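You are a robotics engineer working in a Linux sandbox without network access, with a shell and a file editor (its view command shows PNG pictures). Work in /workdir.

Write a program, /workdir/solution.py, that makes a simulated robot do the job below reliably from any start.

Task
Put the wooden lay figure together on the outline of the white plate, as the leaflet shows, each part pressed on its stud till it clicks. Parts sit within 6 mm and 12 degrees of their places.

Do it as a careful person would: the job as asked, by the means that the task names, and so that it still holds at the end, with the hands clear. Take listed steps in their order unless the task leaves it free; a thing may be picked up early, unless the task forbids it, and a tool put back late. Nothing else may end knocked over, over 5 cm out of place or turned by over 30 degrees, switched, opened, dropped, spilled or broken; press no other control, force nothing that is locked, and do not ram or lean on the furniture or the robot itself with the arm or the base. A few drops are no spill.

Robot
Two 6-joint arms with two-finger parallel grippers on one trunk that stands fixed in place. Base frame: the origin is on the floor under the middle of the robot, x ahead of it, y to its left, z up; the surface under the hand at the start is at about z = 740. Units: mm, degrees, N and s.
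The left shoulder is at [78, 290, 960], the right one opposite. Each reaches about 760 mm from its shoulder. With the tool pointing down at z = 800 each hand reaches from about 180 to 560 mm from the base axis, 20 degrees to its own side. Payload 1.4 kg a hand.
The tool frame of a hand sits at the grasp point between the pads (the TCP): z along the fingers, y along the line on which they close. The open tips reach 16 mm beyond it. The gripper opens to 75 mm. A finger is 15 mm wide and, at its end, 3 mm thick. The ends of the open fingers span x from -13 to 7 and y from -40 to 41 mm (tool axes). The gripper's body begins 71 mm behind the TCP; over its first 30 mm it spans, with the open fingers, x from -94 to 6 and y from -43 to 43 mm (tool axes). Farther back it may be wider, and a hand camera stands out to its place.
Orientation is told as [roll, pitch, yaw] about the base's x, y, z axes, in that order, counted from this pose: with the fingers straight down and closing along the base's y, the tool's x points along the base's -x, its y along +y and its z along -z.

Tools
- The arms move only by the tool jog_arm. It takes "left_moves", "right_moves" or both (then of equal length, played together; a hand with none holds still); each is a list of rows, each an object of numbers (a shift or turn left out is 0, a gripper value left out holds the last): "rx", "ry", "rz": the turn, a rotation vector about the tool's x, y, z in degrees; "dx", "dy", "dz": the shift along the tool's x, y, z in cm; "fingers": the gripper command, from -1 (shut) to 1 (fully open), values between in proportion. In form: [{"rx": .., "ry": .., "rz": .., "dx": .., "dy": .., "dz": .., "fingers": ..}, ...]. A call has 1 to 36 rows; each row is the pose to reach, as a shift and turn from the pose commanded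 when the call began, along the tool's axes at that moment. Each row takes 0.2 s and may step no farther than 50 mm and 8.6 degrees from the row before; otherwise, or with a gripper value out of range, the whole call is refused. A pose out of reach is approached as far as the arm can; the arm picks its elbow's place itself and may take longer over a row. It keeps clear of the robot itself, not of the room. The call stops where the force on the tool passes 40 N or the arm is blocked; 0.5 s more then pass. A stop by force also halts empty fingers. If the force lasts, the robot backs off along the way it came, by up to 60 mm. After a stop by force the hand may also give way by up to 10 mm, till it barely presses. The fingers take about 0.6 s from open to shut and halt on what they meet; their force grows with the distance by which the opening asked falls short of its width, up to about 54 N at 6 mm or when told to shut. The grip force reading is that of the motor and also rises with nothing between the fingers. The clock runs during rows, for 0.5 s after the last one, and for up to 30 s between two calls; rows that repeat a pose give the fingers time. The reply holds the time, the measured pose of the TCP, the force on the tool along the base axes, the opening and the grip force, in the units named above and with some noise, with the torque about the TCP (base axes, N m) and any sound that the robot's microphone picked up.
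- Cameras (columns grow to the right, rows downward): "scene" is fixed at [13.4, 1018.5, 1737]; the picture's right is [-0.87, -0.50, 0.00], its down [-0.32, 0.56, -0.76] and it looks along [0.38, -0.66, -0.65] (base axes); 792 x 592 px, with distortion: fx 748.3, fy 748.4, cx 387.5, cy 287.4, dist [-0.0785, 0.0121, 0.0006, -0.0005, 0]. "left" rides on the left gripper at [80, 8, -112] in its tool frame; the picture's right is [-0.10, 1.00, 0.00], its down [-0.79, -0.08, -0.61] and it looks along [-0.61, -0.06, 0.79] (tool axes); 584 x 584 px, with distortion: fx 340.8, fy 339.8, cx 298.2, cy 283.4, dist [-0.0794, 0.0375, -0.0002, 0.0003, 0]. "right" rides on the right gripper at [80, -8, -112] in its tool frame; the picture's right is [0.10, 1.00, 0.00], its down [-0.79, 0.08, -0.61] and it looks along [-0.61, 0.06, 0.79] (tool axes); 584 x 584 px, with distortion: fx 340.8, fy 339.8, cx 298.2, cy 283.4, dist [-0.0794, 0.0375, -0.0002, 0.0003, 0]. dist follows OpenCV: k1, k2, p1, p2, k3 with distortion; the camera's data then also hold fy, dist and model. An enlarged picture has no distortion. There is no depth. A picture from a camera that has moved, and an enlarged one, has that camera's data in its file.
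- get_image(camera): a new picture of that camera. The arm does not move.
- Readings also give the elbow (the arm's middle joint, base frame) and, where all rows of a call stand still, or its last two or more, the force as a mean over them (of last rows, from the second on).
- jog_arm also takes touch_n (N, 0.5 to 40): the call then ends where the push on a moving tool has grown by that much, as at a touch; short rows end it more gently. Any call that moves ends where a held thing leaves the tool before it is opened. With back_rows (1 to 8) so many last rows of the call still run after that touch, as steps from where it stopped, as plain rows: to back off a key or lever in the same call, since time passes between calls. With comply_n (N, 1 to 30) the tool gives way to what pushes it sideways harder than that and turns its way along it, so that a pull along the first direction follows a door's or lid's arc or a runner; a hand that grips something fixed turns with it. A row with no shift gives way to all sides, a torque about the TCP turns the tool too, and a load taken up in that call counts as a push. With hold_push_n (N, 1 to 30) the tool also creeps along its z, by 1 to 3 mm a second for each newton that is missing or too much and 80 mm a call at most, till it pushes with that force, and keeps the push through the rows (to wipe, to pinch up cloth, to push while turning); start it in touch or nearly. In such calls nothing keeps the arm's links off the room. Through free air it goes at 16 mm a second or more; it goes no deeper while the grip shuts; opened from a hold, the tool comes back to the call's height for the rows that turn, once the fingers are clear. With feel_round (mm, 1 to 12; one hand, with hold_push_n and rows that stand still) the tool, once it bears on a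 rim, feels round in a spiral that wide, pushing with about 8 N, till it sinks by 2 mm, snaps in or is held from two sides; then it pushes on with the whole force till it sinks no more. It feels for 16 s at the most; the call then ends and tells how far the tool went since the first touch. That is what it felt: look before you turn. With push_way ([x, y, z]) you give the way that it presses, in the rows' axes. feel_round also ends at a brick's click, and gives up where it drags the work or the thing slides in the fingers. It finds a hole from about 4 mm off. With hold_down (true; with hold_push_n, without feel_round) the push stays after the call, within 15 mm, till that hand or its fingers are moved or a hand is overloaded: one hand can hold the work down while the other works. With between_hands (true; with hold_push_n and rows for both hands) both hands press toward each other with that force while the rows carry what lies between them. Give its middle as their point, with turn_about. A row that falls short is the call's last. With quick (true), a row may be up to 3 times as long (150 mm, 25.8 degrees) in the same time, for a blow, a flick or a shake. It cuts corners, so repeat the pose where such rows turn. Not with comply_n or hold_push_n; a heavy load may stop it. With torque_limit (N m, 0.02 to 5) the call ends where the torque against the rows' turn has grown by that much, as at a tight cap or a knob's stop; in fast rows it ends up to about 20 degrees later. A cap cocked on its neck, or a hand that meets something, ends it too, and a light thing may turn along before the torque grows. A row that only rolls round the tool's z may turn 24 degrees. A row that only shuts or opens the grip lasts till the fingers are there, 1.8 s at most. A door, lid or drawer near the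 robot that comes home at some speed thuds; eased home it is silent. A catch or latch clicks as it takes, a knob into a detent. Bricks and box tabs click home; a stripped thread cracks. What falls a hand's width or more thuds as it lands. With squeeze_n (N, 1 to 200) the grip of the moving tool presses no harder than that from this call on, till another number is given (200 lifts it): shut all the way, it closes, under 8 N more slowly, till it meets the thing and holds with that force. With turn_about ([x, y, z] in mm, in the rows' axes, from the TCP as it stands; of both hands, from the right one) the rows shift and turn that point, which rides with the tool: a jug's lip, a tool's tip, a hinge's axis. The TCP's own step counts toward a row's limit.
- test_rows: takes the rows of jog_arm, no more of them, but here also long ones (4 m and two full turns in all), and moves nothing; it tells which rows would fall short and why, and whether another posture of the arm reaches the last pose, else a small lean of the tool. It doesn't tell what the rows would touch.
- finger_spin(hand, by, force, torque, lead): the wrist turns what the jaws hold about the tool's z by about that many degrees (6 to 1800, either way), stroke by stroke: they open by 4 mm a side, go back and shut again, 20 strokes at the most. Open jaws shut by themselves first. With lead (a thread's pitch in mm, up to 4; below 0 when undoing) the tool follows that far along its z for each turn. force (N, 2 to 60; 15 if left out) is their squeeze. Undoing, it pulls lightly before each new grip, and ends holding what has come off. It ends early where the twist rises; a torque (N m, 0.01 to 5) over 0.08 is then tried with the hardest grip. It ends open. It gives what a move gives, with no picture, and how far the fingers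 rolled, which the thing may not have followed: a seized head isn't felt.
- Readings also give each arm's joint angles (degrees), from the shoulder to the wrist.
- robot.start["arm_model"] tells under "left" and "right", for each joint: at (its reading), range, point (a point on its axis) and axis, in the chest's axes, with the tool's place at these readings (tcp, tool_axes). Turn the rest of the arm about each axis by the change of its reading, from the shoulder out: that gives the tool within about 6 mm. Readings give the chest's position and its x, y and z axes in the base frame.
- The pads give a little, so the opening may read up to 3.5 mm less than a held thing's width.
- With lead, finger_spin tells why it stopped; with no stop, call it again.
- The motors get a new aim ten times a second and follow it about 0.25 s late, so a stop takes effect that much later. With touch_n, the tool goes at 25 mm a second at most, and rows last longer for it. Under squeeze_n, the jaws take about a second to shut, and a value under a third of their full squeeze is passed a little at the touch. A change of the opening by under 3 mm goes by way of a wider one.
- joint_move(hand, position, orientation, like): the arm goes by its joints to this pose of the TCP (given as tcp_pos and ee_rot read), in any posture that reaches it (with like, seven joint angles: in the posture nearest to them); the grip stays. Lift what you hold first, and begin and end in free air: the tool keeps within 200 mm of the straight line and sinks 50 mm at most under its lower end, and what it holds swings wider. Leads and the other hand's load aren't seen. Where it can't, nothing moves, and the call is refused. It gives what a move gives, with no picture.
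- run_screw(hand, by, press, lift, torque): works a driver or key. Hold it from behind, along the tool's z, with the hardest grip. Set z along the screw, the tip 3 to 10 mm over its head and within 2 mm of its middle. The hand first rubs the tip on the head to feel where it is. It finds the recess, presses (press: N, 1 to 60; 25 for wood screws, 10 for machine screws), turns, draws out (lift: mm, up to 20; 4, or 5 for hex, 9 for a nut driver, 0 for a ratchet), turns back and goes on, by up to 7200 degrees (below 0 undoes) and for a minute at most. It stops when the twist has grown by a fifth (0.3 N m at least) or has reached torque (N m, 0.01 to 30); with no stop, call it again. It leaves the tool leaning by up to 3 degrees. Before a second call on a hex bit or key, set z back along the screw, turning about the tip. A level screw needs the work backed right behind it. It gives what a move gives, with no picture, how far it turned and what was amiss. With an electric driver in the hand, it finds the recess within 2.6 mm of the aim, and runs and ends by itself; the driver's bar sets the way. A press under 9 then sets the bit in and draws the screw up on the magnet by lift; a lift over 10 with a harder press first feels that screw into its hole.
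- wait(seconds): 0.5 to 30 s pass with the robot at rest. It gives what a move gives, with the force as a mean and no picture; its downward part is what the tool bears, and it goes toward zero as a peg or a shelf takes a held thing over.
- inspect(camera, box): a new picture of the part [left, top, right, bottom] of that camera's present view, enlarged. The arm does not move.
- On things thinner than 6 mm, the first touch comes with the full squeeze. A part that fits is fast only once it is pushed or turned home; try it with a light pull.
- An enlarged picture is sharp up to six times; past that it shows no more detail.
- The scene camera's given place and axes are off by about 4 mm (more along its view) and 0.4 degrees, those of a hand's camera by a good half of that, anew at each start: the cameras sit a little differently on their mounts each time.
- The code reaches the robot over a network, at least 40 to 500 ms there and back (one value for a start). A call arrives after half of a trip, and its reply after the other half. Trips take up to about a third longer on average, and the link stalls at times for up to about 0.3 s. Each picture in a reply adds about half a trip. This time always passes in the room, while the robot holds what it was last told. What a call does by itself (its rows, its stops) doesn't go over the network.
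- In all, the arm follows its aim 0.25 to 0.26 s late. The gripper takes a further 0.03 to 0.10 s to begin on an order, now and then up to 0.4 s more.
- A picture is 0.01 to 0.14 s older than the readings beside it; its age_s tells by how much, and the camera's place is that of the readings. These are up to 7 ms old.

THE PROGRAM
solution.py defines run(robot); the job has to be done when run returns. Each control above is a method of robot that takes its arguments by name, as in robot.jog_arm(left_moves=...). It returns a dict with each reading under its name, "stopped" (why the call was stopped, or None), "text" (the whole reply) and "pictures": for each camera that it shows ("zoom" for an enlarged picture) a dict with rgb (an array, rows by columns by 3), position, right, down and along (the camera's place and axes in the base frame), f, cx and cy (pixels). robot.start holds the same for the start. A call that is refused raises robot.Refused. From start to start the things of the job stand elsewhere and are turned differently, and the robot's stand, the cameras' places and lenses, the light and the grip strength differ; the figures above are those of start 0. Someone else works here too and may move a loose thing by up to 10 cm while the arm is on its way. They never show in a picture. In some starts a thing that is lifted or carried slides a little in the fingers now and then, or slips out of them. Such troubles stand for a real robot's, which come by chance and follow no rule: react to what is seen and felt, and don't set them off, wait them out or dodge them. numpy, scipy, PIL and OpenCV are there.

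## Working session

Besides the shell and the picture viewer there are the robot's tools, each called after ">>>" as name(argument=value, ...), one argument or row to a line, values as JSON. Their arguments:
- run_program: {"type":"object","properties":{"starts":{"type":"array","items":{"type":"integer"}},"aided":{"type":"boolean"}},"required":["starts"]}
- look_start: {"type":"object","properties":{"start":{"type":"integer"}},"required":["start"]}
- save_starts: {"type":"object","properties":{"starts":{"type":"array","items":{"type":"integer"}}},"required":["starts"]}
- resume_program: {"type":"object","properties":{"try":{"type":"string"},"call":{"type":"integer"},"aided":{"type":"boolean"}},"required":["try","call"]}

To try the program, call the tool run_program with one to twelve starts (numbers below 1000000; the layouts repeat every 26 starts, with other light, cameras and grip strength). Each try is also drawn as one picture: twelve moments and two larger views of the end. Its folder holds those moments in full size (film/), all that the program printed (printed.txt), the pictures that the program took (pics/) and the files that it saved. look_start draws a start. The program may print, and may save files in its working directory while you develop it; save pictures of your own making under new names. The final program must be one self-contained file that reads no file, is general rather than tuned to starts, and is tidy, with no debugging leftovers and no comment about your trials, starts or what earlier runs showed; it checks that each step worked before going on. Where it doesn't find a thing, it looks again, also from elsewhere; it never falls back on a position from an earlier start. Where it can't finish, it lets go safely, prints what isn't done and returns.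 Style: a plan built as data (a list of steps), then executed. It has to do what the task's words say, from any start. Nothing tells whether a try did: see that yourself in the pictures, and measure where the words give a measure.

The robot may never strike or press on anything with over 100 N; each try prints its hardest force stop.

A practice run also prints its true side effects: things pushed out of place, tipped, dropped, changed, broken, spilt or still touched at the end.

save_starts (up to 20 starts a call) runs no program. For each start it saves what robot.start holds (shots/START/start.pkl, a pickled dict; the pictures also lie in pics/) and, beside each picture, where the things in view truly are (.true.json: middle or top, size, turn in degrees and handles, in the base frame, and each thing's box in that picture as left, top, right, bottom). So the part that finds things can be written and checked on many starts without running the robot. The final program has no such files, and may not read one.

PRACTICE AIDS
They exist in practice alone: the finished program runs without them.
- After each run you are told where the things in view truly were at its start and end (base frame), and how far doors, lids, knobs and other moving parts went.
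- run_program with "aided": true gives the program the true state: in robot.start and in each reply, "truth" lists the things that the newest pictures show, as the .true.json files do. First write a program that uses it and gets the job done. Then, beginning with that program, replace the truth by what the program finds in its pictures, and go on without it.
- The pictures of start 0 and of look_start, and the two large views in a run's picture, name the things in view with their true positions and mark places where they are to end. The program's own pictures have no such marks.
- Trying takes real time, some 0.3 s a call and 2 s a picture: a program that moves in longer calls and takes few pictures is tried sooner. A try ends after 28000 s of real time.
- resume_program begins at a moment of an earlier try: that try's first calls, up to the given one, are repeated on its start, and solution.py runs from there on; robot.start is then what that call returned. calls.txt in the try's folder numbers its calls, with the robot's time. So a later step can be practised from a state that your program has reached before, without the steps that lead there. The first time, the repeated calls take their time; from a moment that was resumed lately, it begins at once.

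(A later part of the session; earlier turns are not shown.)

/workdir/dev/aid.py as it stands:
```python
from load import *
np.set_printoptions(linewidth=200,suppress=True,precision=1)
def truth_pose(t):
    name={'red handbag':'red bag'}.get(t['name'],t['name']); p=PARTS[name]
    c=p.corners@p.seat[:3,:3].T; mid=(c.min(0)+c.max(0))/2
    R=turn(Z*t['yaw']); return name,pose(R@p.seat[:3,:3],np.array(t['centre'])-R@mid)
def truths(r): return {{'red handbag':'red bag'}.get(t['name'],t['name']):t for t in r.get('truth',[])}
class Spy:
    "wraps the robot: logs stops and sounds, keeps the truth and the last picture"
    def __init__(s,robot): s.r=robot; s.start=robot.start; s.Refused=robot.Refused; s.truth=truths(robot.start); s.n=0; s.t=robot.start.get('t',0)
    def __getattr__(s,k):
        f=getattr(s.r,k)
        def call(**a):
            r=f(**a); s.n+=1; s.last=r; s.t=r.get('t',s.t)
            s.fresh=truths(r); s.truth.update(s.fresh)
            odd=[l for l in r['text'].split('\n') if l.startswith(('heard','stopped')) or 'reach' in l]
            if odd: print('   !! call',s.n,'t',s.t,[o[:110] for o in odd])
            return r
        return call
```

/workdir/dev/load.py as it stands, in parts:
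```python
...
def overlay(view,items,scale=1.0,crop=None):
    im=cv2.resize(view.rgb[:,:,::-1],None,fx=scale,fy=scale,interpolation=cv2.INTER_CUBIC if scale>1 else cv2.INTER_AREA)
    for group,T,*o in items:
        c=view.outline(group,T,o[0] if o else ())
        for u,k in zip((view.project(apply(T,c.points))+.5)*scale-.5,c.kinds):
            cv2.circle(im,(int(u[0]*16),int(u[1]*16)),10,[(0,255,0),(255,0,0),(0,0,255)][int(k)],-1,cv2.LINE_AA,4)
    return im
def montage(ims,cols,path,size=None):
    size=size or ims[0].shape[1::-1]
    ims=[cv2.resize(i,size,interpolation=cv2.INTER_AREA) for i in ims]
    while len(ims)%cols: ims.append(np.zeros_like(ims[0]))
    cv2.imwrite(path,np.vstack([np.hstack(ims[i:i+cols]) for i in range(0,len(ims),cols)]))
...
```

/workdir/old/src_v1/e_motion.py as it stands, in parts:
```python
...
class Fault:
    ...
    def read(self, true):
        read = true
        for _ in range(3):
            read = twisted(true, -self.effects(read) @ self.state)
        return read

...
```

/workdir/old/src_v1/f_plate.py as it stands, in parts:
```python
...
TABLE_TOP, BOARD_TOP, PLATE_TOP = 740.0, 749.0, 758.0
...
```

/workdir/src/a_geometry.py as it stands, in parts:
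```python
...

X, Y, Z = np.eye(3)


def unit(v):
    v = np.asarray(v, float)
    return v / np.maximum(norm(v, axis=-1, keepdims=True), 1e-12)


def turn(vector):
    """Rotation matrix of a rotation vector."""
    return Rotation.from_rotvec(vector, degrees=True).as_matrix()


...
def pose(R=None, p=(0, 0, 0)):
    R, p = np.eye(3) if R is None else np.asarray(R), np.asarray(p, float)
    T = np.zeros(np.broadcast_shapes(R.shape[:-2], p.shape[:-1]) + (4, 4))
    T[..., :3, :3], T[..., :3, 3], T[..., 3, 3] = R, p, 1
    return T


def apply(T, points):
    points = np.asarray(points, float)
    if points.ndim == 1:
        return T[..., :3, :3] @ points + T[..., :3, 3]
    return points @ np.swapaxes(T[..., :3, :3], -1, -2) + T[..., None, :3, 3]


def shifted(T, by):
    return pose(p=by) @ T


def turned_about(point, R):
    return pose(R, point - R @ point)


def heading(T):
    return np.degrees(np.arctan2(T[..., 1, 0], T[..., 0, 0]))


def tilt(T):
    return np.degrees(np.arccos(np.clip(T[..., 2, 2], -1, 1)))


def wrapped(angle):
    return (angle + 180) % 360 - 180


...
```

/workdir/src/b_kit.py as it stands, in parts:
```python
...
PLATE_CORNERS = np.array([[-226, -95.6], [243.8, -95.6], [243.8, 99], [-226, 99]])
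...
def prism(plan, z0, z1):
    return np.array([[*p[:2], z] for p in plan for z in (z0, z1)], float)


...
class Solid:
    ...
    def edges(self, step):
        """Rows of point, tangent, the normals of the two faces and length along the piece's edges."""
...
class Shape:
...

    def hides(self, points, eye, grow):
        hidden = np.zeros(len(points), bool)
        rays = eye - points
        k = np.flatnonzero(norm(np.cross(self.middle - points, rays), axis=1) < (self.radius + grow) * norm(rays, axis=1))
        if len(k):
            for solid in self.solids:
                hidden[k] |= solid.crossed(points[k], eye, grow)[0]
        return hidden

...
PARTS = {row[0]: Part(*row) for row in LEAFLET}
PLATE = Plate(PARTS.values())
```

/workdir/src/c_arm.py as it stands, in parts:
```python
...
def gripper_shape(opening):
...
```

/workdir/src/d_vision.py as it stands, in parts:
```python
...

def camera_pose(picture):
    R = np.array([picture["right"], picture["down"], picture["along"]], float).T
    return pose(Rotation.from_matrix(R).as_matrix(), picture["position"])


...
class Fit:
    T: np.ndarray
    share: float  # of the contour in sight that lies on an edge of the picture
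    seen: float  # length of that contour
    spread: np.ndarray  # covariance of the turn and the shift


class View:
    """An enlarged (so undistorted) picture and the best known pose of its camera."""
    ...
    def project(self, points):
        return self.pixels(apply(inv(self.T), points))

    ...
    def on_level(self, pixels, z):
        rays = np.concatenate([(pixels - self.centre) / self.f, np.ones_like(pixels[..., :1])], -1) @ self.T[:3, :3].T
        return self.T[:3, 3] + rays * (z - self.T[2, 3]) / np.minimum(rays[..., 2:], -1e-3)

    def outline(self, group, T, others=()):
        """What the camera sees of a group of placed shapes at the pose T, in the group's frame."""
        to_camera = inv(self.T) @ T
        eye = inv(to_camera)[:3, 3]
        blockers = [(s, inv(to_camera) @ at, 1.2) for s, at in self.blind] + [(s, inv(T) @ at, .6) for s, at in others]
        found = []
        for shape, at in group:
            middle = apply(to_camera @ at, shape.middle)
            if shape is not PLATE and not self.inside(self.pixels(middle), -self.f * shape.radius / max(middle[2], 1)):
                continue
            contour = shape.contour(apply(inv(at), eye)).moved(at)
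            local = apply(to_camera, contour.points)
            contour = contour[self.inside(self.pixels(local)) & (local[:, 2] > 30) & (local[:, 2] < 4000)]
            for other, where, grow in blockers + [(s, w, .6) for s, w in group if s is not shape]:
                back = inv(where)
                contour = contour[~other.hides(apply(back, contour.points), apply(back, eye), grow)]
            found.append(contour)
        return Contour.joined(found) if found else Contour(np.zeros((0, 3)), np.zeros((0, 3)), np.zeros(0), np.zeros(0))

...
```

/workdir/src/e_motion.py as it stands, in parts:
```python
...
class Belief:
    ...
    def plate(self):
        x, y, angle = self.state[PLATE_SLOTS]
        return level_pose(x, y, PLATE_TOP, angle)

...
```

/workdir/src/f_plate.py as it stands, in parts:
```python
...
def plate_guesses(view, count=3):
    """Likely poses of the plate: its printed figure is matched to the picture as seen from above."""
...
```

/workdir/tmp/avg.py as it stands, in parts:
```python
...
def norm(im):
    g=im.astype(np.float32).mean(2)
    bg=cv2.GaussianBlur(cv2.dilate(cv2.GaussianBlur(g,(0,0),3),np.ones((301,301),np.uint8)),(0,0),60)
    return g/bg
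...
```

View /workdir/tmp/p0.png

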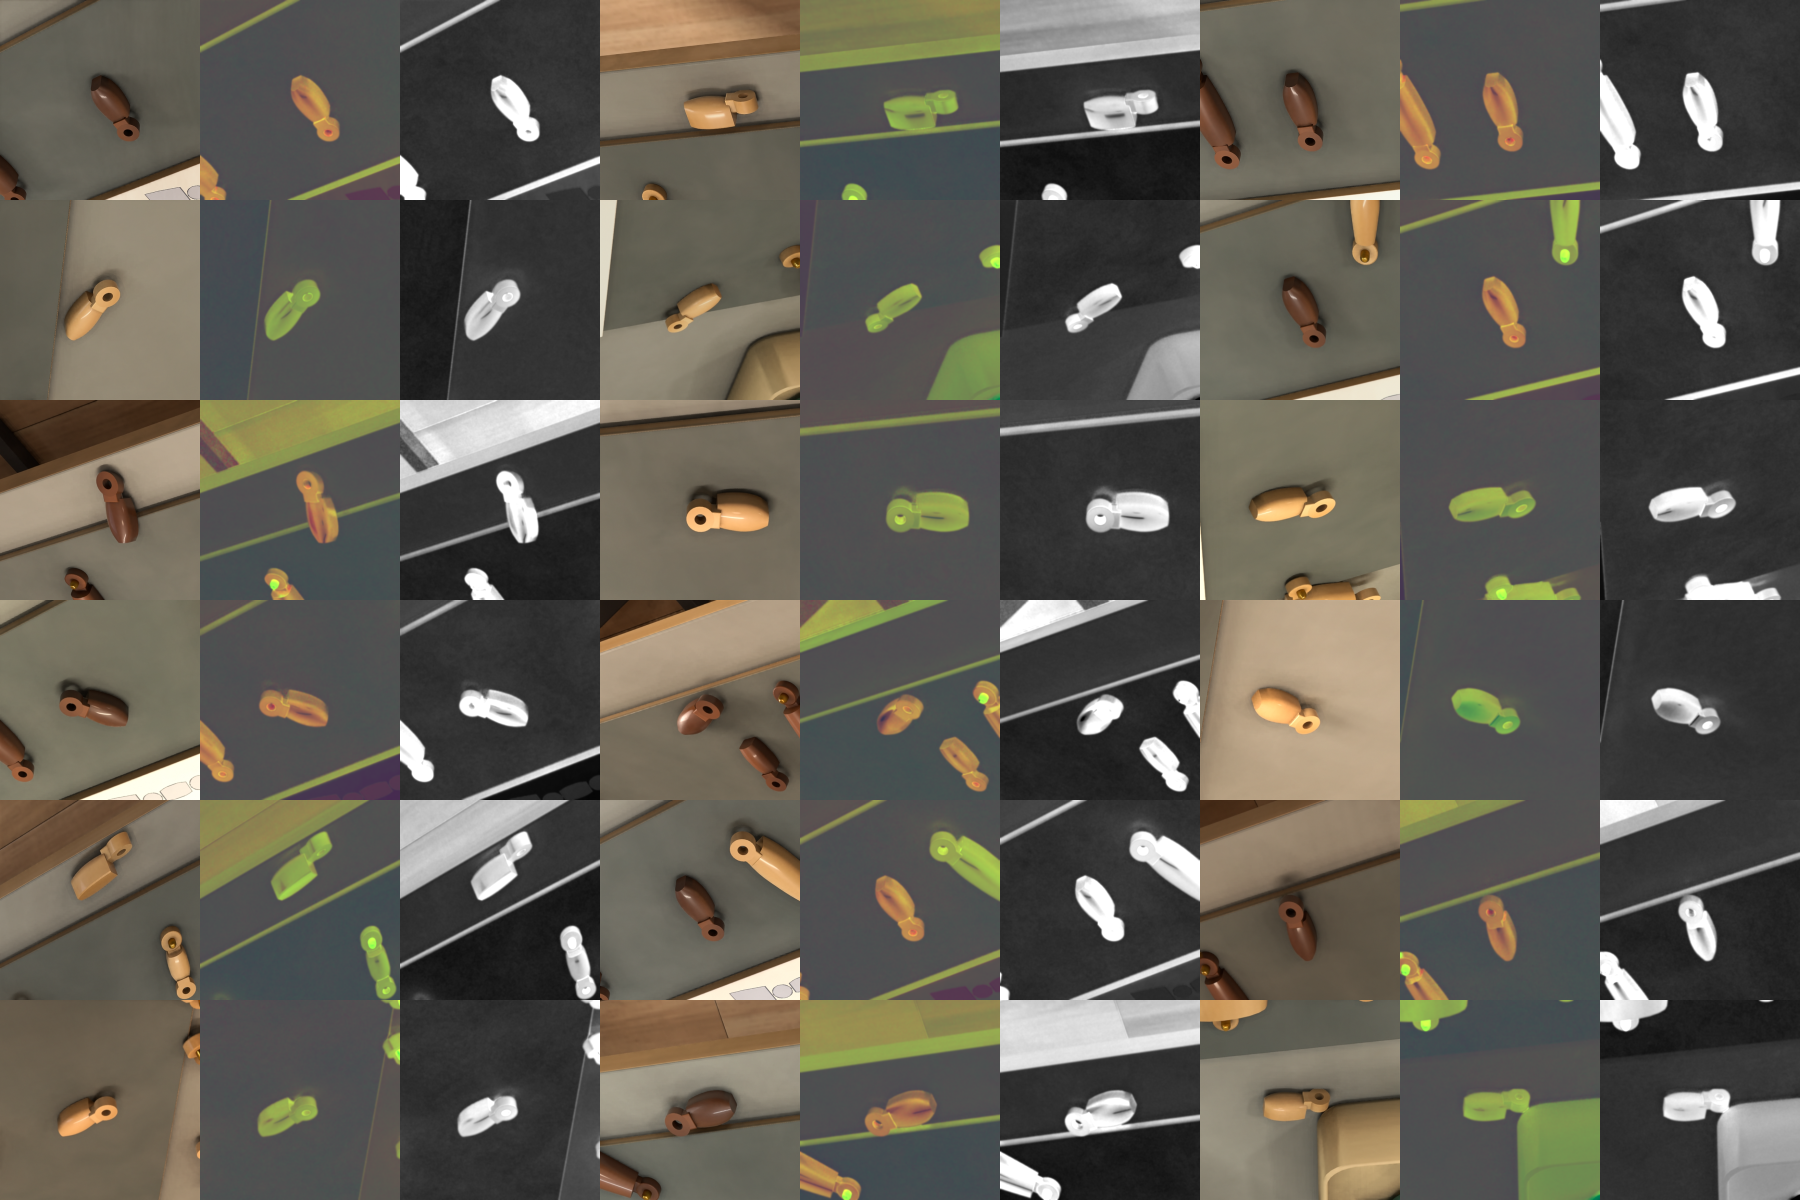

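```bash
cd /workdir; cat >> src/f_plate.py <<'E'


def find_plate(views):
    fits = [view.fit([(PLATE, HERE)], T, (.01, .01, 3, 8, 8, .01), (6, 4, 3, 2, 2))
            for view in views for T in plate_guesses(view)]
    return max(fits, key=lambda fit: fit.share)


def disc(radius):
    span = np.arange(-int(radius), int(radius) + 1)
    return (np.hypot(*np.meshgrid(span, span)) <= radius + .45).astype(np.uint8)


def from_above(view, picture, points):
    """The picture's values at a grid of points; not a number where the camera can't see them."""
    local = apply(inv(view.T), points)
    pixels = view.pixels(local).astype(np.float32)
    values = cv2.remap(np.where(view.blocked(), np.nan, picture).astype(np.float32), pixels, None, cv2.INTER_LINEAR)
    return np.where(view.inside(pixels) & (local[..., 2] > 30), values, np.nan)


class Bench:
    """The board that the plate lies on and the table's near edge, in the frame of the plate as it lay at first."""

    def __init__(self, views, plate):
        self.frame = plate
        xs, ys = np.arange(-760, 760, 2.), np.arange(-480, 300, 2.)
        shade, warmth = (np.array([from_above(view, cue(view), self.grid(xs, ys, z)) for view in views])
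                         for cue, z in ((lambda v: v.tone[..., 1], BOARD_TOP), (View.warmth, TABLE_TOP)))

        def step(layers, places, allowed, rising):
            steps = np.ma.masked_invalid(layers[..., 2:] - layers[..., :-2]).reshape(-1, len(places) - 2) * rising
            evidence = steps.clip(-.1, .1).filled(0).sum(0) / (steps.count(0) + 30)
            return places[1:-1][np.where(allowed[1:-1], evidence, -1).argmax()]

        (x0, y0), (x1, y1) = PLATE_CORNERS[0], PLATE_CORNERS[2]
        level = shade[:, (ys > y0 - 60) & (ys < y1 - 10)]
        left, right = step(level, xs, xs < x0 - 20, -1), step(level, xs, xs > x1 + 20, 1)
        beside = np.swapaxes(shade[..., (xs > left) & (xs < right) & ((xs < x0 - 15) | (xs > x1 + 15))], 1, 2)
        front, back = step(beside, ys, ys < y0, -1), step(beside, ys, (ys > y1 - 10) & (ys < y1 + 100), 1)
        self.low, self.high = np.array([left, front]), np.array([right, back])
        self.edge = step(np.swapaxes(warmth[..., (xs > left) & (xs < right)], 1, 2), ys, ys < front - 14, -1)

    def grid(self, xs, ys, z):
        return apply(self.frame, np.stack(np.broadcast_arrays(xs, ys[:, None], z - PLATE_TOP), -1))

    def outside(self, points, plate):
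        """How far the points lie outside the board, and outside the plate (below 0: inside)."""
        boxes = (self.frame, self.low, self.high), (plate, PLATE_CORNERS[0], PLATE_CORNERS[2])
        plans = [(apply(inv(T), points)[..., :2], low, high) for T, low, high in boxes]
        return [np.maximum(low - xy, xy - high).max(-1) for xy, low, high in plans]

    def level(self, points, plate):
        off_board, off_plate = self.outside(points, plate)
        return np.where(off_plate < 0, PLATE_TOP, np.where(off_board < 0, BOARD_TOP, TABLE_TOP))

    def flat_under(self, points, plate, margin):
        """Whether all the points stand over one level, clear of its edges."""
        sides = [(d.max(-1) < -margin, d.min(-1) > margin) for d in self.outside(points, plate)]
        return sides[1][0] | sides[1][1] & (sides[0][0] | sides[0][1])

    def rested(self, part, T, plate):
        corners = apply(T, part.corners)
        return shifted(T, Z * (self.level(corners, plate) - corners[:, 2]).max())

    def clutter(self, view, plate, sides=True):
        """The pixels that may be of wood without being a part: the floor and the sides of board and plate."""
        far = [[x, y, TABLE_TOP - PLATE_TOP] for x in (-1500, 1500) for y in (self.edge + 2, self.edge - 900)]
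        pieces = [apply(self.frame, far)]
        for T, low, high, top in ((self.frame, self.low, self.high, -9), (plate, PLATE_CORNERS[0], PLATE_CORNERS[2], 0)):
            corners = np.array([low, [high[0], low[1]], high, [low[0], high[1]]])
            for a, b in zip(corners, np.roll(corners, -1, 0)) if sides else ():
                out = np.cross([*unit(b - a), 0], Z)[:2]
                if (apply(inv(T), view.T[:3, 3])[:2] - a) @ out > 0:
                    pieces.append(apply(T, prism([a - 2 * out, a + 2 * out, b - 2 * out, b + 2 * out], top - 9, top)))
        return view.painted(pieces)
E
cat > src/g_sight.py <<'E'


# ------------------------------------------------------------------------------------------ finding the parts

WARM = .13  # wood and the bag are warmer in colour than table, board and plate by more than this
UPRIGHT = [(0, 0)]
ASKEW = [(28, 0), (-28, 0), (0, 20), (0, -20), (90, 0), (-90, 0), (140, 0), (-140, 0), (180, 0)]  # roll and pitch


def unexplained(view, bench, plate, known, split=False):
    """The middles of warm patches of a part's size that none of the known things accounts for."""
    xs, ys = np.arange(bench.low[0] - 260, bench.high[0] + 260, 1.5), np.arange(bench.edge - 15, bench.high[1] + 130, 1.5)
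    grid = bench.grid(xs, ys, BOARD_TOP + 6)
    taken = bench.clutter(view, plate, False) | view.painted([p for shape, T in known for p in shape.pieces(T, 3)])
    warmth = from_above(view, np.where(taken, np.nan, view.warmth()), grid)
    if np.isnan(warmth).all():
        return []
    warm = (warmth - np.nanpercentile(warmth, 40) > WARM).astype(np.uint8)
    warm = cv2.morphologyEx(cv2.morphologyEx(warm, cv2.MORPH_CLOSE, disc(1)), cv2.MORPH_OPEN, disc(3))
    if split:
        bulk = cv2.dilate(cv2.morphologyEx(warm, cv2.MORPH_OPEN, disc(12)), disc(2))
        warm = cv2.morphologyEx(warm & ~bulk, cv2.MORPH_OPEN, disc(3))
    count, labels, stats, middles = cv2.connectedComponentsWithStats(warm)
    return [grid[int(middles[i, 1]), int(middles[i, 0])] for i in range(1, count)
            if 110 < stats[i, 4] * 1.5 ** 2 < 7500 and stats[i, 2:4].max() * 1.5 < 190]


class Patch:
    """A warm patch in an enlarged picture, at about a pixel to the mm, and the parts that it could be."""

    def __init__(self, view, spot, bench, plate, known):
        self.view, self.bench, self.plate, self.known = view, bench, plate, known
        self.scale = apply(inv(view.T), spot)[2] / view.f
        vague = bench.clutter(view, plate) | view.blocked() | view.painted([p for s, T in known for p in s.pieces(T, 1)])
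        chroma = self.shrunk(-np.diff(view.tone, axis=2))
        self.vague = self.shrunk(vague.astype(np.float32)) > .3
        if not self.vague.all():
            chroma -= np.percentile(chroma[~self.vague], 35, axis=0)
        warm = (chroma @ WARMTH > WARM) & ~self.vague
        warm = cv2.morphologyEx(warm.astype(np.uint8), cv2.MORPH_CLOSE, disc(2))
        warm = cv2.morphologyEx(warm, cv2.MORPH_OPEN, disc(2))
        bridged = warm | (cv2.morphologyEx(warm, cv2.MORPH_CLOSE, disc(8)) & self.vague)
        count, labels = cv2.connectedComponents(bridged)
        rows, columns = np.nonzero(warm)
        away = norm(np.c_[columns, rows] - view.project(spot) * self.scale, axis=1)
        self.area = 0
        if (away < 30).any():
            votes = np.bincount(labels[rows, columns], np.exp(-away / 8), count)
            self.own = (labels == votes.argmax()) & (away.min() < 30) & (bridged > 0)
            self.own &= norm(np.stack(np.indices(warm.shape)[::-1], -1) - view.project(spot) * self.scale, axis=-1) < 75
            self.area = self.own.sum()
            self.image = np.where(self.own, 1, np.where(self.vague, .35, 0)).astype(np.float32)
            self.points = view.on_level(np.argwhere(self.own)[:, ::-1] / self.scale, spot[2])
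            red, yellow = np.median(chroma[self.own & (warm > 0)], axis=0)
            hue = np.degrees(np.arctan2(yellow, red))
            self.colours = [c for c, fits in (("red", red > .55), ("dark", hue < 46 and red < .7), ("pale", hue > 38)) if fits]
            self.spot = spot if self.area > 3500 else self.points.mean(0)

    def shrunk(self, picture):
        return cv2.resize(picture, None, fx=self.scale, fy=self.scale, interpolation=cv2.INTER_AREA)

    def match(self, part, T, slide=14):
        """How well the part's silhouette fits the patch, and its pose where it fits best."""
        pixels = [self.view.project(p) * self.scale for p in part.pieces(T)]
        low, high = np.vstack(pixels).min(0).astype(int) - 6, np.vstack(pixels).max(0).astype(int) + 7
        inside = np.zeros((high - low)[::-1], np.uint8)
        for piece in pixels:
            cv2.fillConvexPoly(inside, cv2.convexHull(((piece - low - .5) * 8).astype(np.int32)), 1, shift=3)
        around = cv2.dilate(inside, disc(4)) - inside
        stencil = inside * (1 / inside.sum() + .5 / max(self.area, inside.sum())) - around / around.sum()
        window = cv2.warpAffine(self.image, np.c_[np.eye(2), slide - low], tuple(high - low + 2 * slide), borderValue=.35)
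        _, score, _, at = cv2.minMaxLoc(cv2.matchTemplate(window, stencil.astype(np.float32), cv2.TM_CCORR))
        middle = apply(T, part.middle)
        aim = self.view.on_level(self.view.project(middle) + (np.array(at) - slide) / self.scale, middle[2])
        return score / 1.5, shifted(T, aim - middle)

    def placed(self, part, R, middle):
        """The part at rest in this attitude, where the line of sight to that middle puts it."""
        T = pose(R, middle - R @ part.middle)
        for _ in range(2):
            height = apply(self.bench.rested(part, T, self.plate), part.middle)[2]
            T = pose(R, self.view.on_level(self.view.project(middle), height) - R @ part.middle)
        return T

    def guesses(self, parts, attitudes):
        spreads, axes = np.linalg.eigh(np.cov(self.points[:, :2].T))
        axis, length = np.degrees(np.arctan2(axes[1, 1], axes[0, 1])), np.ptp(self.points[:, :2] @ axes[:, 1])
        slim = spreads[1] > 2.6 * spreads[0] and self.area < 3500
        angles = axis + (np.add.outer([0, 180], [-12, 0, 12]).ravel() if slim else np.arange(0, 360, 20))
        found = []
        for part in parts:
            if length < 1.5 * part.radius - 22:
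                continue
            for roll, pitch in attitudes:
                R = turn(pitch * Y) @ turn(roll * X)
                middle = apply(self.placed(part, R, self.spot), part.middle)
                poses = pose(turn(np.outer(angles, Z)) @ R)
                tries = [self.match(part, shifted(T, middle - apply(T, part.middle))) for T in poses]
                for k in np.argsort([-score for score, _ in tries])[:2]:
                    found.append((tries[k][0], part, tries[k][1], (roll, pitch) == (0, 0)))
        return sorted(found, key=lambda f: -f[0])

    def refined(self, part, T, upright):
        middle = apply(T, part.middle)
        _, T = max((self.match(part, turned_about(middle, turn(a * Z)) @ T, 4) for a in (-8, -4, 0, 4, 8)), key=lambda m: m[0])
        T = self.placed(part, T[:3, :3], apply(T, part.middle))
        flat = upright and self.bench.flat_under(apply(T, part.corners), self.plate, 2)
        fit = self.view.fit([(part, HERE)], T, (1, 1, 10, 6, 6, 2) if flat else (14, 14, 14, 6, 6, 3),
                            (16, 12, 8, 6, 4, 4, 3, 2, 2), others=self.known)
        fit.score = (fit.share + self.match(part, fit.T, 0)[0]) / 2
        return fit

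    def recognise(self, names):
        """The best fit of each likely part."""
        parts = [PARTS[name] for name in names if self.area > 150 and PARTS[name].colour in self.colours]
        fits = {}
        for attitudes, most in ((UPRIGHT, 5), (ASKEW, 9)) if parts else ():
            guesses = self.guesses(parts, attitudes)
            for score, part, T, upright in guesses[:most]:
                if score > max(guesses[0][0] - .15, .4):
                    fit = self.refined(part, T, upright)
                    if part.name not in fits or fit.score > fits[part.name].score:
                        fits[part.name] = fit
            if any(fit.share > .72 and fit.score > .78 for fit in fits.values()):
                break
        return fits
E
python - <<'E'
s=open('/workdir/src/a_geometry.py').read()
s=s.replace("X, Y, Z = np.eye(3)\n","X, Y, Z = np.eye(3)\nHERE = np.eye(4)\n")
open('/workdir/src/a_geometry.py','w').write(s)
s=open('/workdir/src/b_kit.py').read()
s=s.replace('''    def hides(self, points, eye, grow):''','''    def pieces(self, T, grow=0.):
        return [apply(T, s.points + grow * unit(s.points - s.centre) if grow else s.points) for s in self.solids]

    def hides(self, points, eye, grow):''')
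open('/workdir/src/b_kit.py','w').write(s)
s=open('/workdir/src/d_vision.py').read()
s=s.replace('''    spread: np.ndarray  # covariance of the turn and the shift
''','''    spread: np.ndarray  # covariance of the turn and the shift
    score: float = 0.  # takes in how well the silhouette fits as well
''')
s=s.replace('''def camera_pose(picture):''','''WARMTH = np.array([1, .45], np.float32)  # weights of red over green and of green over blue


def camera_pose(picture):''')
s=s.replace('''    def outline(self, group''','''    def warmth(self):
        return -np.diff(cv2.GaussianBlur(self.tone, (0, 0), .8), axis=2) @ WARMTH

    def painted(self, pieces):
        """The pixels that convex pieces cover."""
        mask = np.zeros(self.rgb.shape[:2], np.uint8)
        for piece in pieces:
            local = apply(inv(self.T), piece)
            ahead, behind = local[local[:, 2] >= 25], local[local[:, 2] < 25]
            if len(ahead):
                cuts = ahead[:, None] + (behind - ahead[:, None]) * (25 - ahead[:, None, 2:]) / (behind - ahead[:, None])[..., 2:]
                pixels = self.pixels(np.vstack([ahead, cuts.reshape(-1, 3)]))
                cv2.fillConvexPoly(mask, cv2.convexHull(pixels.round().astype(np.int32)), 1)
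        return mask > 0

    def blocked(self):
        return self.painted([piece for shape, at in self.blind for piece in shape.pieces(self.T @ at, 2.5)])

    def outline(self, group''')
open('/workdir/src/d_vision.py','w').write(s)
E
cat > tmp/id0.py <<'E'
import sys,glob; sys.path.insert(0,'dev')
from aid import *
ims=[]
def load(f):
    D=pickle.load(open(f,'rb')); vs=[]
    for h,pic,T,m,w in D['views']:
        v=View(pic,T); v.blind=[(gripper_shape(round(w)),inv(m))]; vs.append(v)
    return D,vs
if __name__=='__main__':
  for f in sorted(glob.glob('runs/01[56]_start*/survey.pkl')):
    D,vs=load(f); t=time.time(); b=Bench(vs,D['plate']); t1=time.time()-t
    sp=[(p,i) for i,v in enumerate(vs) for p in unexplained(v,b,D['plate'],[])]
    C={n:np.array(t['centre']) for n,t in D['truth'].items()}
    miss=[n for n,c in C.items() if min(norm(p[:2]-c[:2]) for p,_ in sp)>15]
    extra=[apply(inv(D['plate']),p)[:2].round().astype(int).tolist() for p,i in sp if min(norm(p[:2]-c[:2]) for c in C.values())>30]
    print(f[5:16],b.low,b.high,b.edge,'%.1f %.1f'%(t1,time.time()-t),len(sp),miss,extra)
E
python tmp/id0.py
```

```text
015_start1/ [-442. -244.] [458. 104.] -280.0 0.3 0.5 75 [] [[273, -266], [343, -4], [-381, 194], [-193, 211], [-28, 227], [150, 228], [-55, -274], [-619, 160], [-174, 212], [167, 230], [-166, 197], [-93, 206], [22, 226], [177, 226], [92, 228], [118, 230], [426, 78], [471, 218], [282, -265], [423, 80], [-147, 212], [501, 215], [-63, 228], [424, 77], [462, 220], [-47, 220], [550, 221], [136, 226], [46, 228]]
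015_start3/ [-442. -244.] [458. 102.] -278.0 0.3 0.5 96 [] [[438, -65], [407, 31], [-94, 172], [-10, 181], [80, 208], [492, 217], [150, 217], [-96, 212], [-10, 208], [-6, 224], [270, 196], [42, 184], [113, 210], [195, 207], [309, 214], [-83, 166], [8, 166], [-14, 178], [111, 199], [195, 207], [150, 223], [356, -210], [404, 31], [-106, 180], [-16, 184], [-48, 192], [495, 214], [66, 212], [98, 199], [153, 217], [354, -212], [401, 32], [-34, 175], [-122, 172], [-69, 184], [213, 200], [468, 214], [-144, 210], [-56, 210], [401, 31], [-128, 168], [-33, 162], [-39, 175], [-72, 176], [209, 193], [39, 192], [120, 202], [501, 217], [24, 217]]
016_start0/ [-442. -242.] [458. 104.] -276.0 0.3 0.4 90 [] [[414, 8], [218, 219], [542, 216], [-10, 209], [-36, 222], [-113, 225], [34, 228], [146, 230], [238, 220], [156, 230], [226, 218], [-21, 224], [171, 222], [-111, 225], [88, 225], [146, 225], [-46, 228], [69, 111], [53, 189], [204, 218], [-358, 222], [-140, 225], [-51, 222], [16, 228], [350, -253], [409, 8], [467, 215], [-60, 219], [189, 219], [-142, 224], [409, 6], [195, 214], [452, 214], [-153, 224], [-72, 225], [531, 222], [16, 225], [102, 224]]
016_start10 [-440. -240.] [460. 104.] -280.0 0.3 0.4 88 [] [[448, -28], [-90, 215], [170, 219], [-25, 226], [26, 227], [94, 228], [-52, -266], [188, 220], [-163, 222], [110, 227], [186, 214], [-78, 212], [119, 221], [-99, 222], [35, 222], [-37, 221], [226, 230], [436, -96], [446, -28], [496, 216], [-99, 213], [157, 218], [-154, 209], [-37, 226], [80, 227], [14, 227], [403, -205], [440, -28], [467, 215], [-121, 219], [-199, 221], [151, 218], [-352, 227], [443, -30], [130, 215], [-117, 215], [508, 220], [-192, 220], [-40, 222], [-152, 222], [42, 224]]
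016_start2/ [-442. -240.] [458. 104.] -278.0 0.3 0.4 89 [] [[358, -59], [274, 116], [-381, 194], [158, 210], [-189, 223], [78, 222], [-10, 222], [274, 116], [-616, 186], [174, 216], [99, 226], [-174, 229], [32, 229], [171, 198], [-91, 211], [93, 217], [9, 222], [-112, 223], [-186, 228], [351, -62], [282, 118], [-283, 134], [-114, 217], [-200, 224], [-40, 224], [43, 224], [352, -62], [-280, 132], [286, 118], [466, 214], [-358, 218], [-126, 218], [145, 208], [-211, 226], [-63, 228], [351, -64], [286, 122], [114, 196], [-129, 212], [24, 216], [-54, 218], [532, 224], [-159, 220]]
016_start5/ [-442. -244.] [458. 104.] -276.0 0.3 0.5 94 [] [[226, -166], [417, -159], [171, 210], [225, 198], [-9, 228], [274, 196], [195, 213], [106, 210], [4, 189], [120, 216], [-82, 198], [-15, 201], [189, 207], [225, -165], [-396, -163], [100, -98], [217, -98], [250, 201], [18, 212], [475, 216], [-108, 214], [222, -166], [426, -168], [213, 196], [-38, 198], [-123, 210], [466, 216], [150, 204], [-69, 214], [-354, 226], [213, 183], [-35, 194], [-126, 198], [31, 218], [122, 200], [74, 192], [-69, 202], [447, 221], [531, 222], [-77, 224], [-59, 222]]
016_start6/ [-442. -240.] [460. 104.] -280.0 0.3 0.4 71 [] [[-340, -112], [425, -94], [470, -4], [-384, 194], [-7, 224], [-75, 198], [12, 212], [420, -96], [468, -4], [-94, 209], [498, 219], [-12, 219], [-39, 226], [419, -96], [-112, 209], [467, 216], [420, -80], [470, -4], [-119, 198], [507, 219], [-28, 218], [-96, 212], [-63, 219]]
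016_start7/ [-442. -240.] [460. 102.] -278.0 0.3 0.5 80 ['dark forearm'] [[234, -239], [318, -18], [237, 217], [0, 220], [-56, 226], [180, 226], [-615, 184], [278, 216], [26, 222], [198, 219], [10, 222], [123, 223], [59, 228], [232, -240], [315, -22], [477, 216], [269, 205], [-6, 220], [-65, 226], [62, 228], [232, -240], [314, -21], [465, 214], [222, 214], [160, 228], [314, -24], [218, 204], [524, 222], [126, 222], [-28, 223], [54, 224], [-110, 226], [12, 228]]
016_start9/ [-442. -242.] [460. 104.] -278.0 0.3 0.4 75 ['pale foot'] [[-32, -257], [492, 218], [-117, 217], [-180, 218], [-35, -248], [-184, 218], [-184, 209], [-106, 218], [-33, 229], [-69, 230], [-30, -258], [472, 218], [-208, 218], [-123, 217], [430, -150], [-229, 220], [466, 217], [-142, 221], [-353, 227], [-136, 217], [520, 222], [-168, 218], [446, 224], [-85, 226], [-60, 227]]
```

```bash
cd /workdir; python - <<'E'
s=open('/workdir/src/f_plate.py').read()
a=s.index("        shade, warmth = (np.array("); b=s.index("    def grid(self")
s=s[:a]+'''
        def step(cue, z, axis, band, allowed, rising):
            """Where the cue changes most along one axis, taken over a band of the other."""
            layers = np.array([from_above(view, cue(view), self.grid(xs, ys, z)) for view in views])
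            layers, places = (layers[:, band], xs) if axis == 0 else (np.swapaxes(layers, 1, 2)[:, band], ys)
            steps = np.ma.masked_invalid(layers[..., 2:] - layers[..., :-2]).reshape(-1, len(places) - 2) * rising
            evidence = steps.clip(-.1, .1).filled(0).sum(0) / (steps.count(0) + 30)
            return places[1:-1][np.where(allowed[1:-1], evidence, -1).argmax()]

        (x0, y0), (x1, y1) = PLATE_CORNERS[0], PLATE_CORNERS[2]
        abreast = (ys > y0 - 60) & (ys < y1 - 10)
        left = step(View.shade, BOARD_TOP, 0, abreast, xs < x0 - 20, -1)
        right = step(View.shade, BOARD_TOP, 0, abreast, xs > x1 + 20, 1)
        width = (xs > left) & (xs < right)
        front = step(View.shade, TABLE_TOP, 1, width, ys < y0 - 15, -1)
        back = step(View.shade, BOARD_TOP, 1, width & ((xs < x0 - 15) | (xs > x1 + 15)), (ys > y1 - 10) & (ys < y1 + 100), 1)
        self.low, self.high = np.array([left, front]), np.array([right, back])
        self.edge = step(View.warmth, TABLE_TOP, 1, width, ys < front - 14, -1)

'''+s[b:]
s=s.replace("def clutter(self, view, plate, sides=True):","def clutter(self, view, plate):").replace(" if sides else ():",":")
open('/workdir/src/f_plate.py','w').write(s)
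s=open('/workdir/src/d_vision.py').read()
s=s.replace('''    def warmth(self):''','''    def shade(self):
        return self.tone[..., 1]

    def warmth(self):''')
open('/workdir/src/d_vision.py','w').write(s)
s=open('/workdir/src/g_sight.py').read()
s=s.replace("bench.clutter(view, plate, False)","bench.clutter(view, plate)")
s=s.replace("cv2.MORPH_CLOSE, disc(1)), cv2.MORPH_OPEN, disc(3))","cv2.MORPH_CLOSE, disc(2)), cv2.MORPH_OPEN, disc(2))")
open('/workdir/src/g_sight.py','w').write(s)
E
sed -i "s/print(f\[5:16\],b.low.*/print(f[5:16],b.low,b.high,b.edge,'%.1f %.1f'%(t1,time.time()-t),len(sp),miss,[e for e in extra if e[1]<150])/" tmp/id0.py; python tmp/id0.py
cat > tmp/id1.py <<'E'
from id0 import *
res=[];bad=[]
for f in sorted(glob.glob('runs/01[56]_start*/survey.pkl'))[int(sys.argv[1])::2]:
    D,vs=load(f); b=Bench(vs,D['plate']); t=time.time(); row=[]
    for n,pic,T in D['zooms']:
        v=View(pic,T); tr=D['truth'][n]; c=np.array(tr['centre'],float); c[2]=755
        p=Patch(v,c+[3,-3,0],b,D['plate'],[]); fits=p.recognise(PARTS)
        o=sorted(fits,key=lambda k:-fits[k].score)
        ok=bool(o) and o[0]==n; g=fits.get(n)
        if g: dy=wrapped(heading(g.T@inv(PARTS[n].seat))-tr['yaw']); dt=tilt(g.T)-tr['tilt']
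        good=ok and abs(dt)<8 and (abs(dy)<6 or tr['tilt']>60)
        if not good or g.score<.75 or (len(o)>1 and fits[o[1]].score>g.score-.06):
            print(f[9:16],n,tr['tilt'],'OK' if good else 'BAD',[(k,round(float(fits[k].share),2),round(float(fits[k].score),2),int(tilt(fits[k].T))) for k in o[:3]],g and (round(dy),round(dt)))
            bad.append(overlay(v,[([(PARTS[o[0]],I4)],fits[o[0]].T)] if o else []))
        if good: res.append((n,g.share,g.score))
    print(f[9:16],'%.1f s'%(time.time()-t))
print({n:np.round(np.median([r[1] for r in res if r[0]==n]),2).item() for n in PARTS if any(r[0]==n for r in res)})
montage(bad[:24],6,'tmp/p%s.png'%sys.argv[1],(300,300))
E
(cd /workdir; PYTHONPATH=tmp python tmp/id1.py 0 > tmp/o0.txt 2>&1 & PYTHONPATH=tmp python tmp/id1.py 1 > tmp/o1.txt 2>&1; wait; cat tmp/o0.txt tmp/o1.txt)
```

```text
015_start1/ [-442. -236.] [458. 104.] -280.0 0.7 0.9 76 ['wooden neck'] [[272, -266], [343, -4], [-55, -274], [426, 78], [282, -266], [423, 80], [424, 77]]
015_start3/ [-442. -236.] [458. 102.] -278.0 0.6 0.8 97 [] [[438, -65], [407, 31], [356, -210], [404, 33], [354, -212], [401, 32], [386, -94], [401, 31]]
016_start0/ [-442. -236.] [458. 104.] -276.0 0.6 0.8 94 [] [[414, 8], [-35, -252], [87, 42], [351, -256], [409, 6]]
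016_start10 [-440. -236.] [460. 104.] -280.0 0.5 0.7 92 ['pale upper arm', 'pale forearm', 'dark foot'] [[-228, -220], [448, -28], [-52, -266], [-232, -220], [436, -96], [446, -28], [403, -205], [440, -28], [443, -30]]
016_start2/ [-442. -236.] [458. 104.] -278.0 0.5 0.7 91 [] [[279, -254], [358, -59], [274, 116], [274, 118], [351, -62], [282, 118], [-283, 134], [270, -256], [352, -62], [-280, 132], [286, 118], [351, -65], [286, 122]]
016_start5/ [-442. -238.] [458. 104.] -276.0 0.6 0.7 93 [] [[-58, -229], [226, -166], [418, -159], [-57, -228], [225, -165], [-396, -163], [222, -166], [426, -168]]
016_start6/ [-442. -238.] [460. 104.] -280.0 0.6 0.7 72 ['dark forearm'] [[-341, -110], [425, -94], [470, -4], [420, -96], [468, -4], [419, -96], [420, -80], [470, -4]]
016_start7/ [-442. -236.] [460. 102.] -278.0 0.6 0.7 86 ['dark forearm'] [[231, -254], [236, -225], [318, -18], [236, -254], [228, -227], [315, -22], [238, -254], [224, -227], [314, -21], [314, -24]]
016_start9/ [-442. -236.] [460. 104.] -278.0 0.6 0.7 77 ['pale foot'] [[-33, -264], [-292, -256], [202, -254], [182, -252], [-40, -255], [-30, -264], [-284, -257], [194, -252], [194, -252], [430, -150]]
Traceback (most recent call last):
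  File "/workdir/tmp/id1.py", line 1, in <module>
    from id0 import *
  File "/workdir/tmp/id0.py", line 2, in <module>
    from aid import *
  File "/workdir/dev/aid.py", line 1, in <module>
    from load import *
  File "/workdir/dev/load.py", line 3, in <module>
    for _f in sorted(glob.glob('/workdir/src/*.py')): exec(compile(open(_f).read(),_f,'exec'))
                                                      ~~~~^^^^^^^^^^^^^^^^^^^^^^^^^^^^^^^^^^^^
  File "/workdir/src/a_geometry.py", line 11, in <module>
    import cv2
ModuleNotFoundError: No module named 'cv2'
Traceback (most recent call last):
  File "/workdir/tmp/id1.py", line 1, in <module>
    from id0 import *
  File "/workdir/tmp/id0.py", line 2, in <module>
    from aid import *
  File "/workdir/dev/aid.py", line 1, in <module>
    from load import *
  File "/workdir/dev/load.py", line 3, in <module>
    for _f in sorted(glob.glob('/workdir/src/*.py')): exec(compile(open(_f).read(),_f,'exec'))
                                                      ~~~~^^^^^^^^^^^^^^^^^^^^^^^^^^^^^^^^^^^^
  File "/workdir/src/a_geometry.py", line 11, in <module>
    import cv2
ModuleNotFoundError: No module named 'cv2'
```

```bash
cd /workdir; python - <<'E'
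s=open('/workdir/src/g_sight.py').read()
s=s.replace('''    warm = cv2.morphologyEx(cv2.morphologyEx(warm, cv2.MORPH_CLOSE, disc(2)), cv2.MORPH_OPEN, disc(2))
''','''    warm = cv2.morphologyEx(cv2.morphologyEx(warm, cv2.MORPH_CLOSE, disc(2)), cv2.MORPH_OPEN, disc(1))
    warm = cv2.morphologyEx(warm | cv2.morphologyEx(warm, cv2.MORPH_CLOSE, disc(7)) & np.isnan(warmth), cv2.MORPH_OPEN, disc(2))
''')
open('/workdir/src/g_sight.py','w').write(s)
E
python tmp/id0.py | cut -c1-150
cat > tmp/q4.py <<'E'
from id0 import *
D,vs=load('runs/016_start7/survey.pkl'); b=Bench(vs,D['plate'])
xs,ys=np.arange(-600,600,1.5),np.arange(230,-300,-1.5); ims=[]
for v in vs:
    w=from_above(v,np.where(b.clutter(v,D['plate']),np.nan,v.warmth()),b.grid(xs,ys,755)); w=w-np.nanpercentile(w,40)
    im=cv2.cvtColor(np.clip(np.nan_to_num(w)*500+60,0,255).astype(np.uint8),cv2.COLOR_GRAY2BGR); im[np.isnan(w)]=(90,0,0); im[w>WARM,2]=255; ims.append(im)
montage(ims,2,'tmp/p2.png')
E
python tmp/q4.py; (python tmp/id1.py 0 > tmp/o0.txt 2>&1 & python tmp/id1.py 1 > tmp/o1.txt 2>&1; wait; cat tmp/o0.txt tmp/o1.txt)
```

```text
015_start1/ [-442. -236.] [458. 104.] -280.0 0.7 1.0 75 [] [[272, -266], [343, -4], [-55, -274], [426, 78], [280, -266], [423, 80], [424, 77]]
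015_start3/ [-442. -236.] [458. 102.] -278.0 0.6 0.9 97 [] [[438, -65], [407, 31], [356, -210], [404, 33], [354, -212], [401, 32], [386, -94], [401, 3
016_start0/ [-442. -236.] [458. 104.] -276.0 0.6 0.8 92 [] [[414, 8], [87, 42], [351, -256], [409, 6]]
016_start10 [-440. -236.] [460. 104.] -280.0 0.6 0.8 87 [] [[448, -28], [-52, -266], [436, -96], [446, -28], [403, -205], [442, -28], [443, -30]]
016_start2/ [-442. -236.] [458. 104.] -278.0 0.6 0.8 89 [] [[358, -59], [274, 116], [274, 118], [351, -62], [282, 118], [-283, 134], [352, -62], [-280
016_start5/ [-442. -238.] [458. 104.] -276.0 0.6 0.8 91 [] [[226, -166], [418, -159], [-58, -228], [225, -165], [-396, -163], [222, -166], [426, -168]
016_start6/ [-442. -238.] [460. 104.] -280.0 0.6 0.8 70 [] [[-341, -110], [425, -94], [470, -4], [420, -96], [468, -4], [419, -96], [420, -80], [470, 
016_start7/ [-442. -236.] [460. 102.] -278.0 0.6 0.8 83 ['dark forearm'] [[233, -237], [318, -18], [233, -239], [315, -22], [231, -240], [314, -21], [
016_start9/ [-442. -236.] [460. 104.] -278.0 0.6 0.8 70 ['pale foot'] [[-33, -264], [-40, -255], [-30, -264], [-284, -257], [430, -150]]
start1/ 6.2 s
start0/ 6.9 s
start2/ 5.9 s
start6/ 6.3 s
start9/ pale foot 91 OK [('pale foot', 0.86, 0.75, 91), ('wooden waist', 0.29, 0.42, 159), ('pale hand', 0.24, 0.36, 1)] (1, 0)
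start9/ 6.1 s
{'wooden pelvis': 0.65, 'wooden waist': 0.76, 'wooden chest': 0.7, 'wooden neck': 0.76, 'wooden head': 0.84, 'dark thigh': 0.77, 'pale thigh': 0.81, 'dark shin': 0.77, 'pale shin': 0.81, 'dark foot': 0.9, 'pale foot': 0.87, 'dark upper arm': 0.81, 'pale upper arm': 0.85, 'dark forearm': 0.78, 'pale forearm': 0.86, 'pale hand': 0.84}
start3/ 6.0 s
start10 wooden neck 0 OK [('wooden neck', 0.64, 0.73, 0), ('pale foot', 0.54, 0.64, 0), ('pale hand', 0.34, 0.58, 21)] (0, 0)
start10 wooden waist 27 OK [('wooden waist', 0.67, 0.74, 27), ('pale foot', 0.3, 0.57, 112), ('pale hand', 0.28, 0.54, 8)] (-1, 0)
start10 8.9 s
start5/ 6.7 s
start7/ 7.3 s
{'wooden pelvis': 0.63, 'wooden waist': 0.74, 'wooden chest': 0.69, 'wooden neck': 0.76, 'wooden head': 0.8, 'dark thigh': 0.76, 'pale thigh': 0.76, 'dark shin': 0.75, 'pale shin': 0.8, 'dark foot': 0.89, 'pale foot': 0.87, 'dark upper arm': 0.79, 'pale upper arm': 0.83, 'dark forearm': 0.84, 'pale forearm': 0.81, 'pale hand': 0.81}
```

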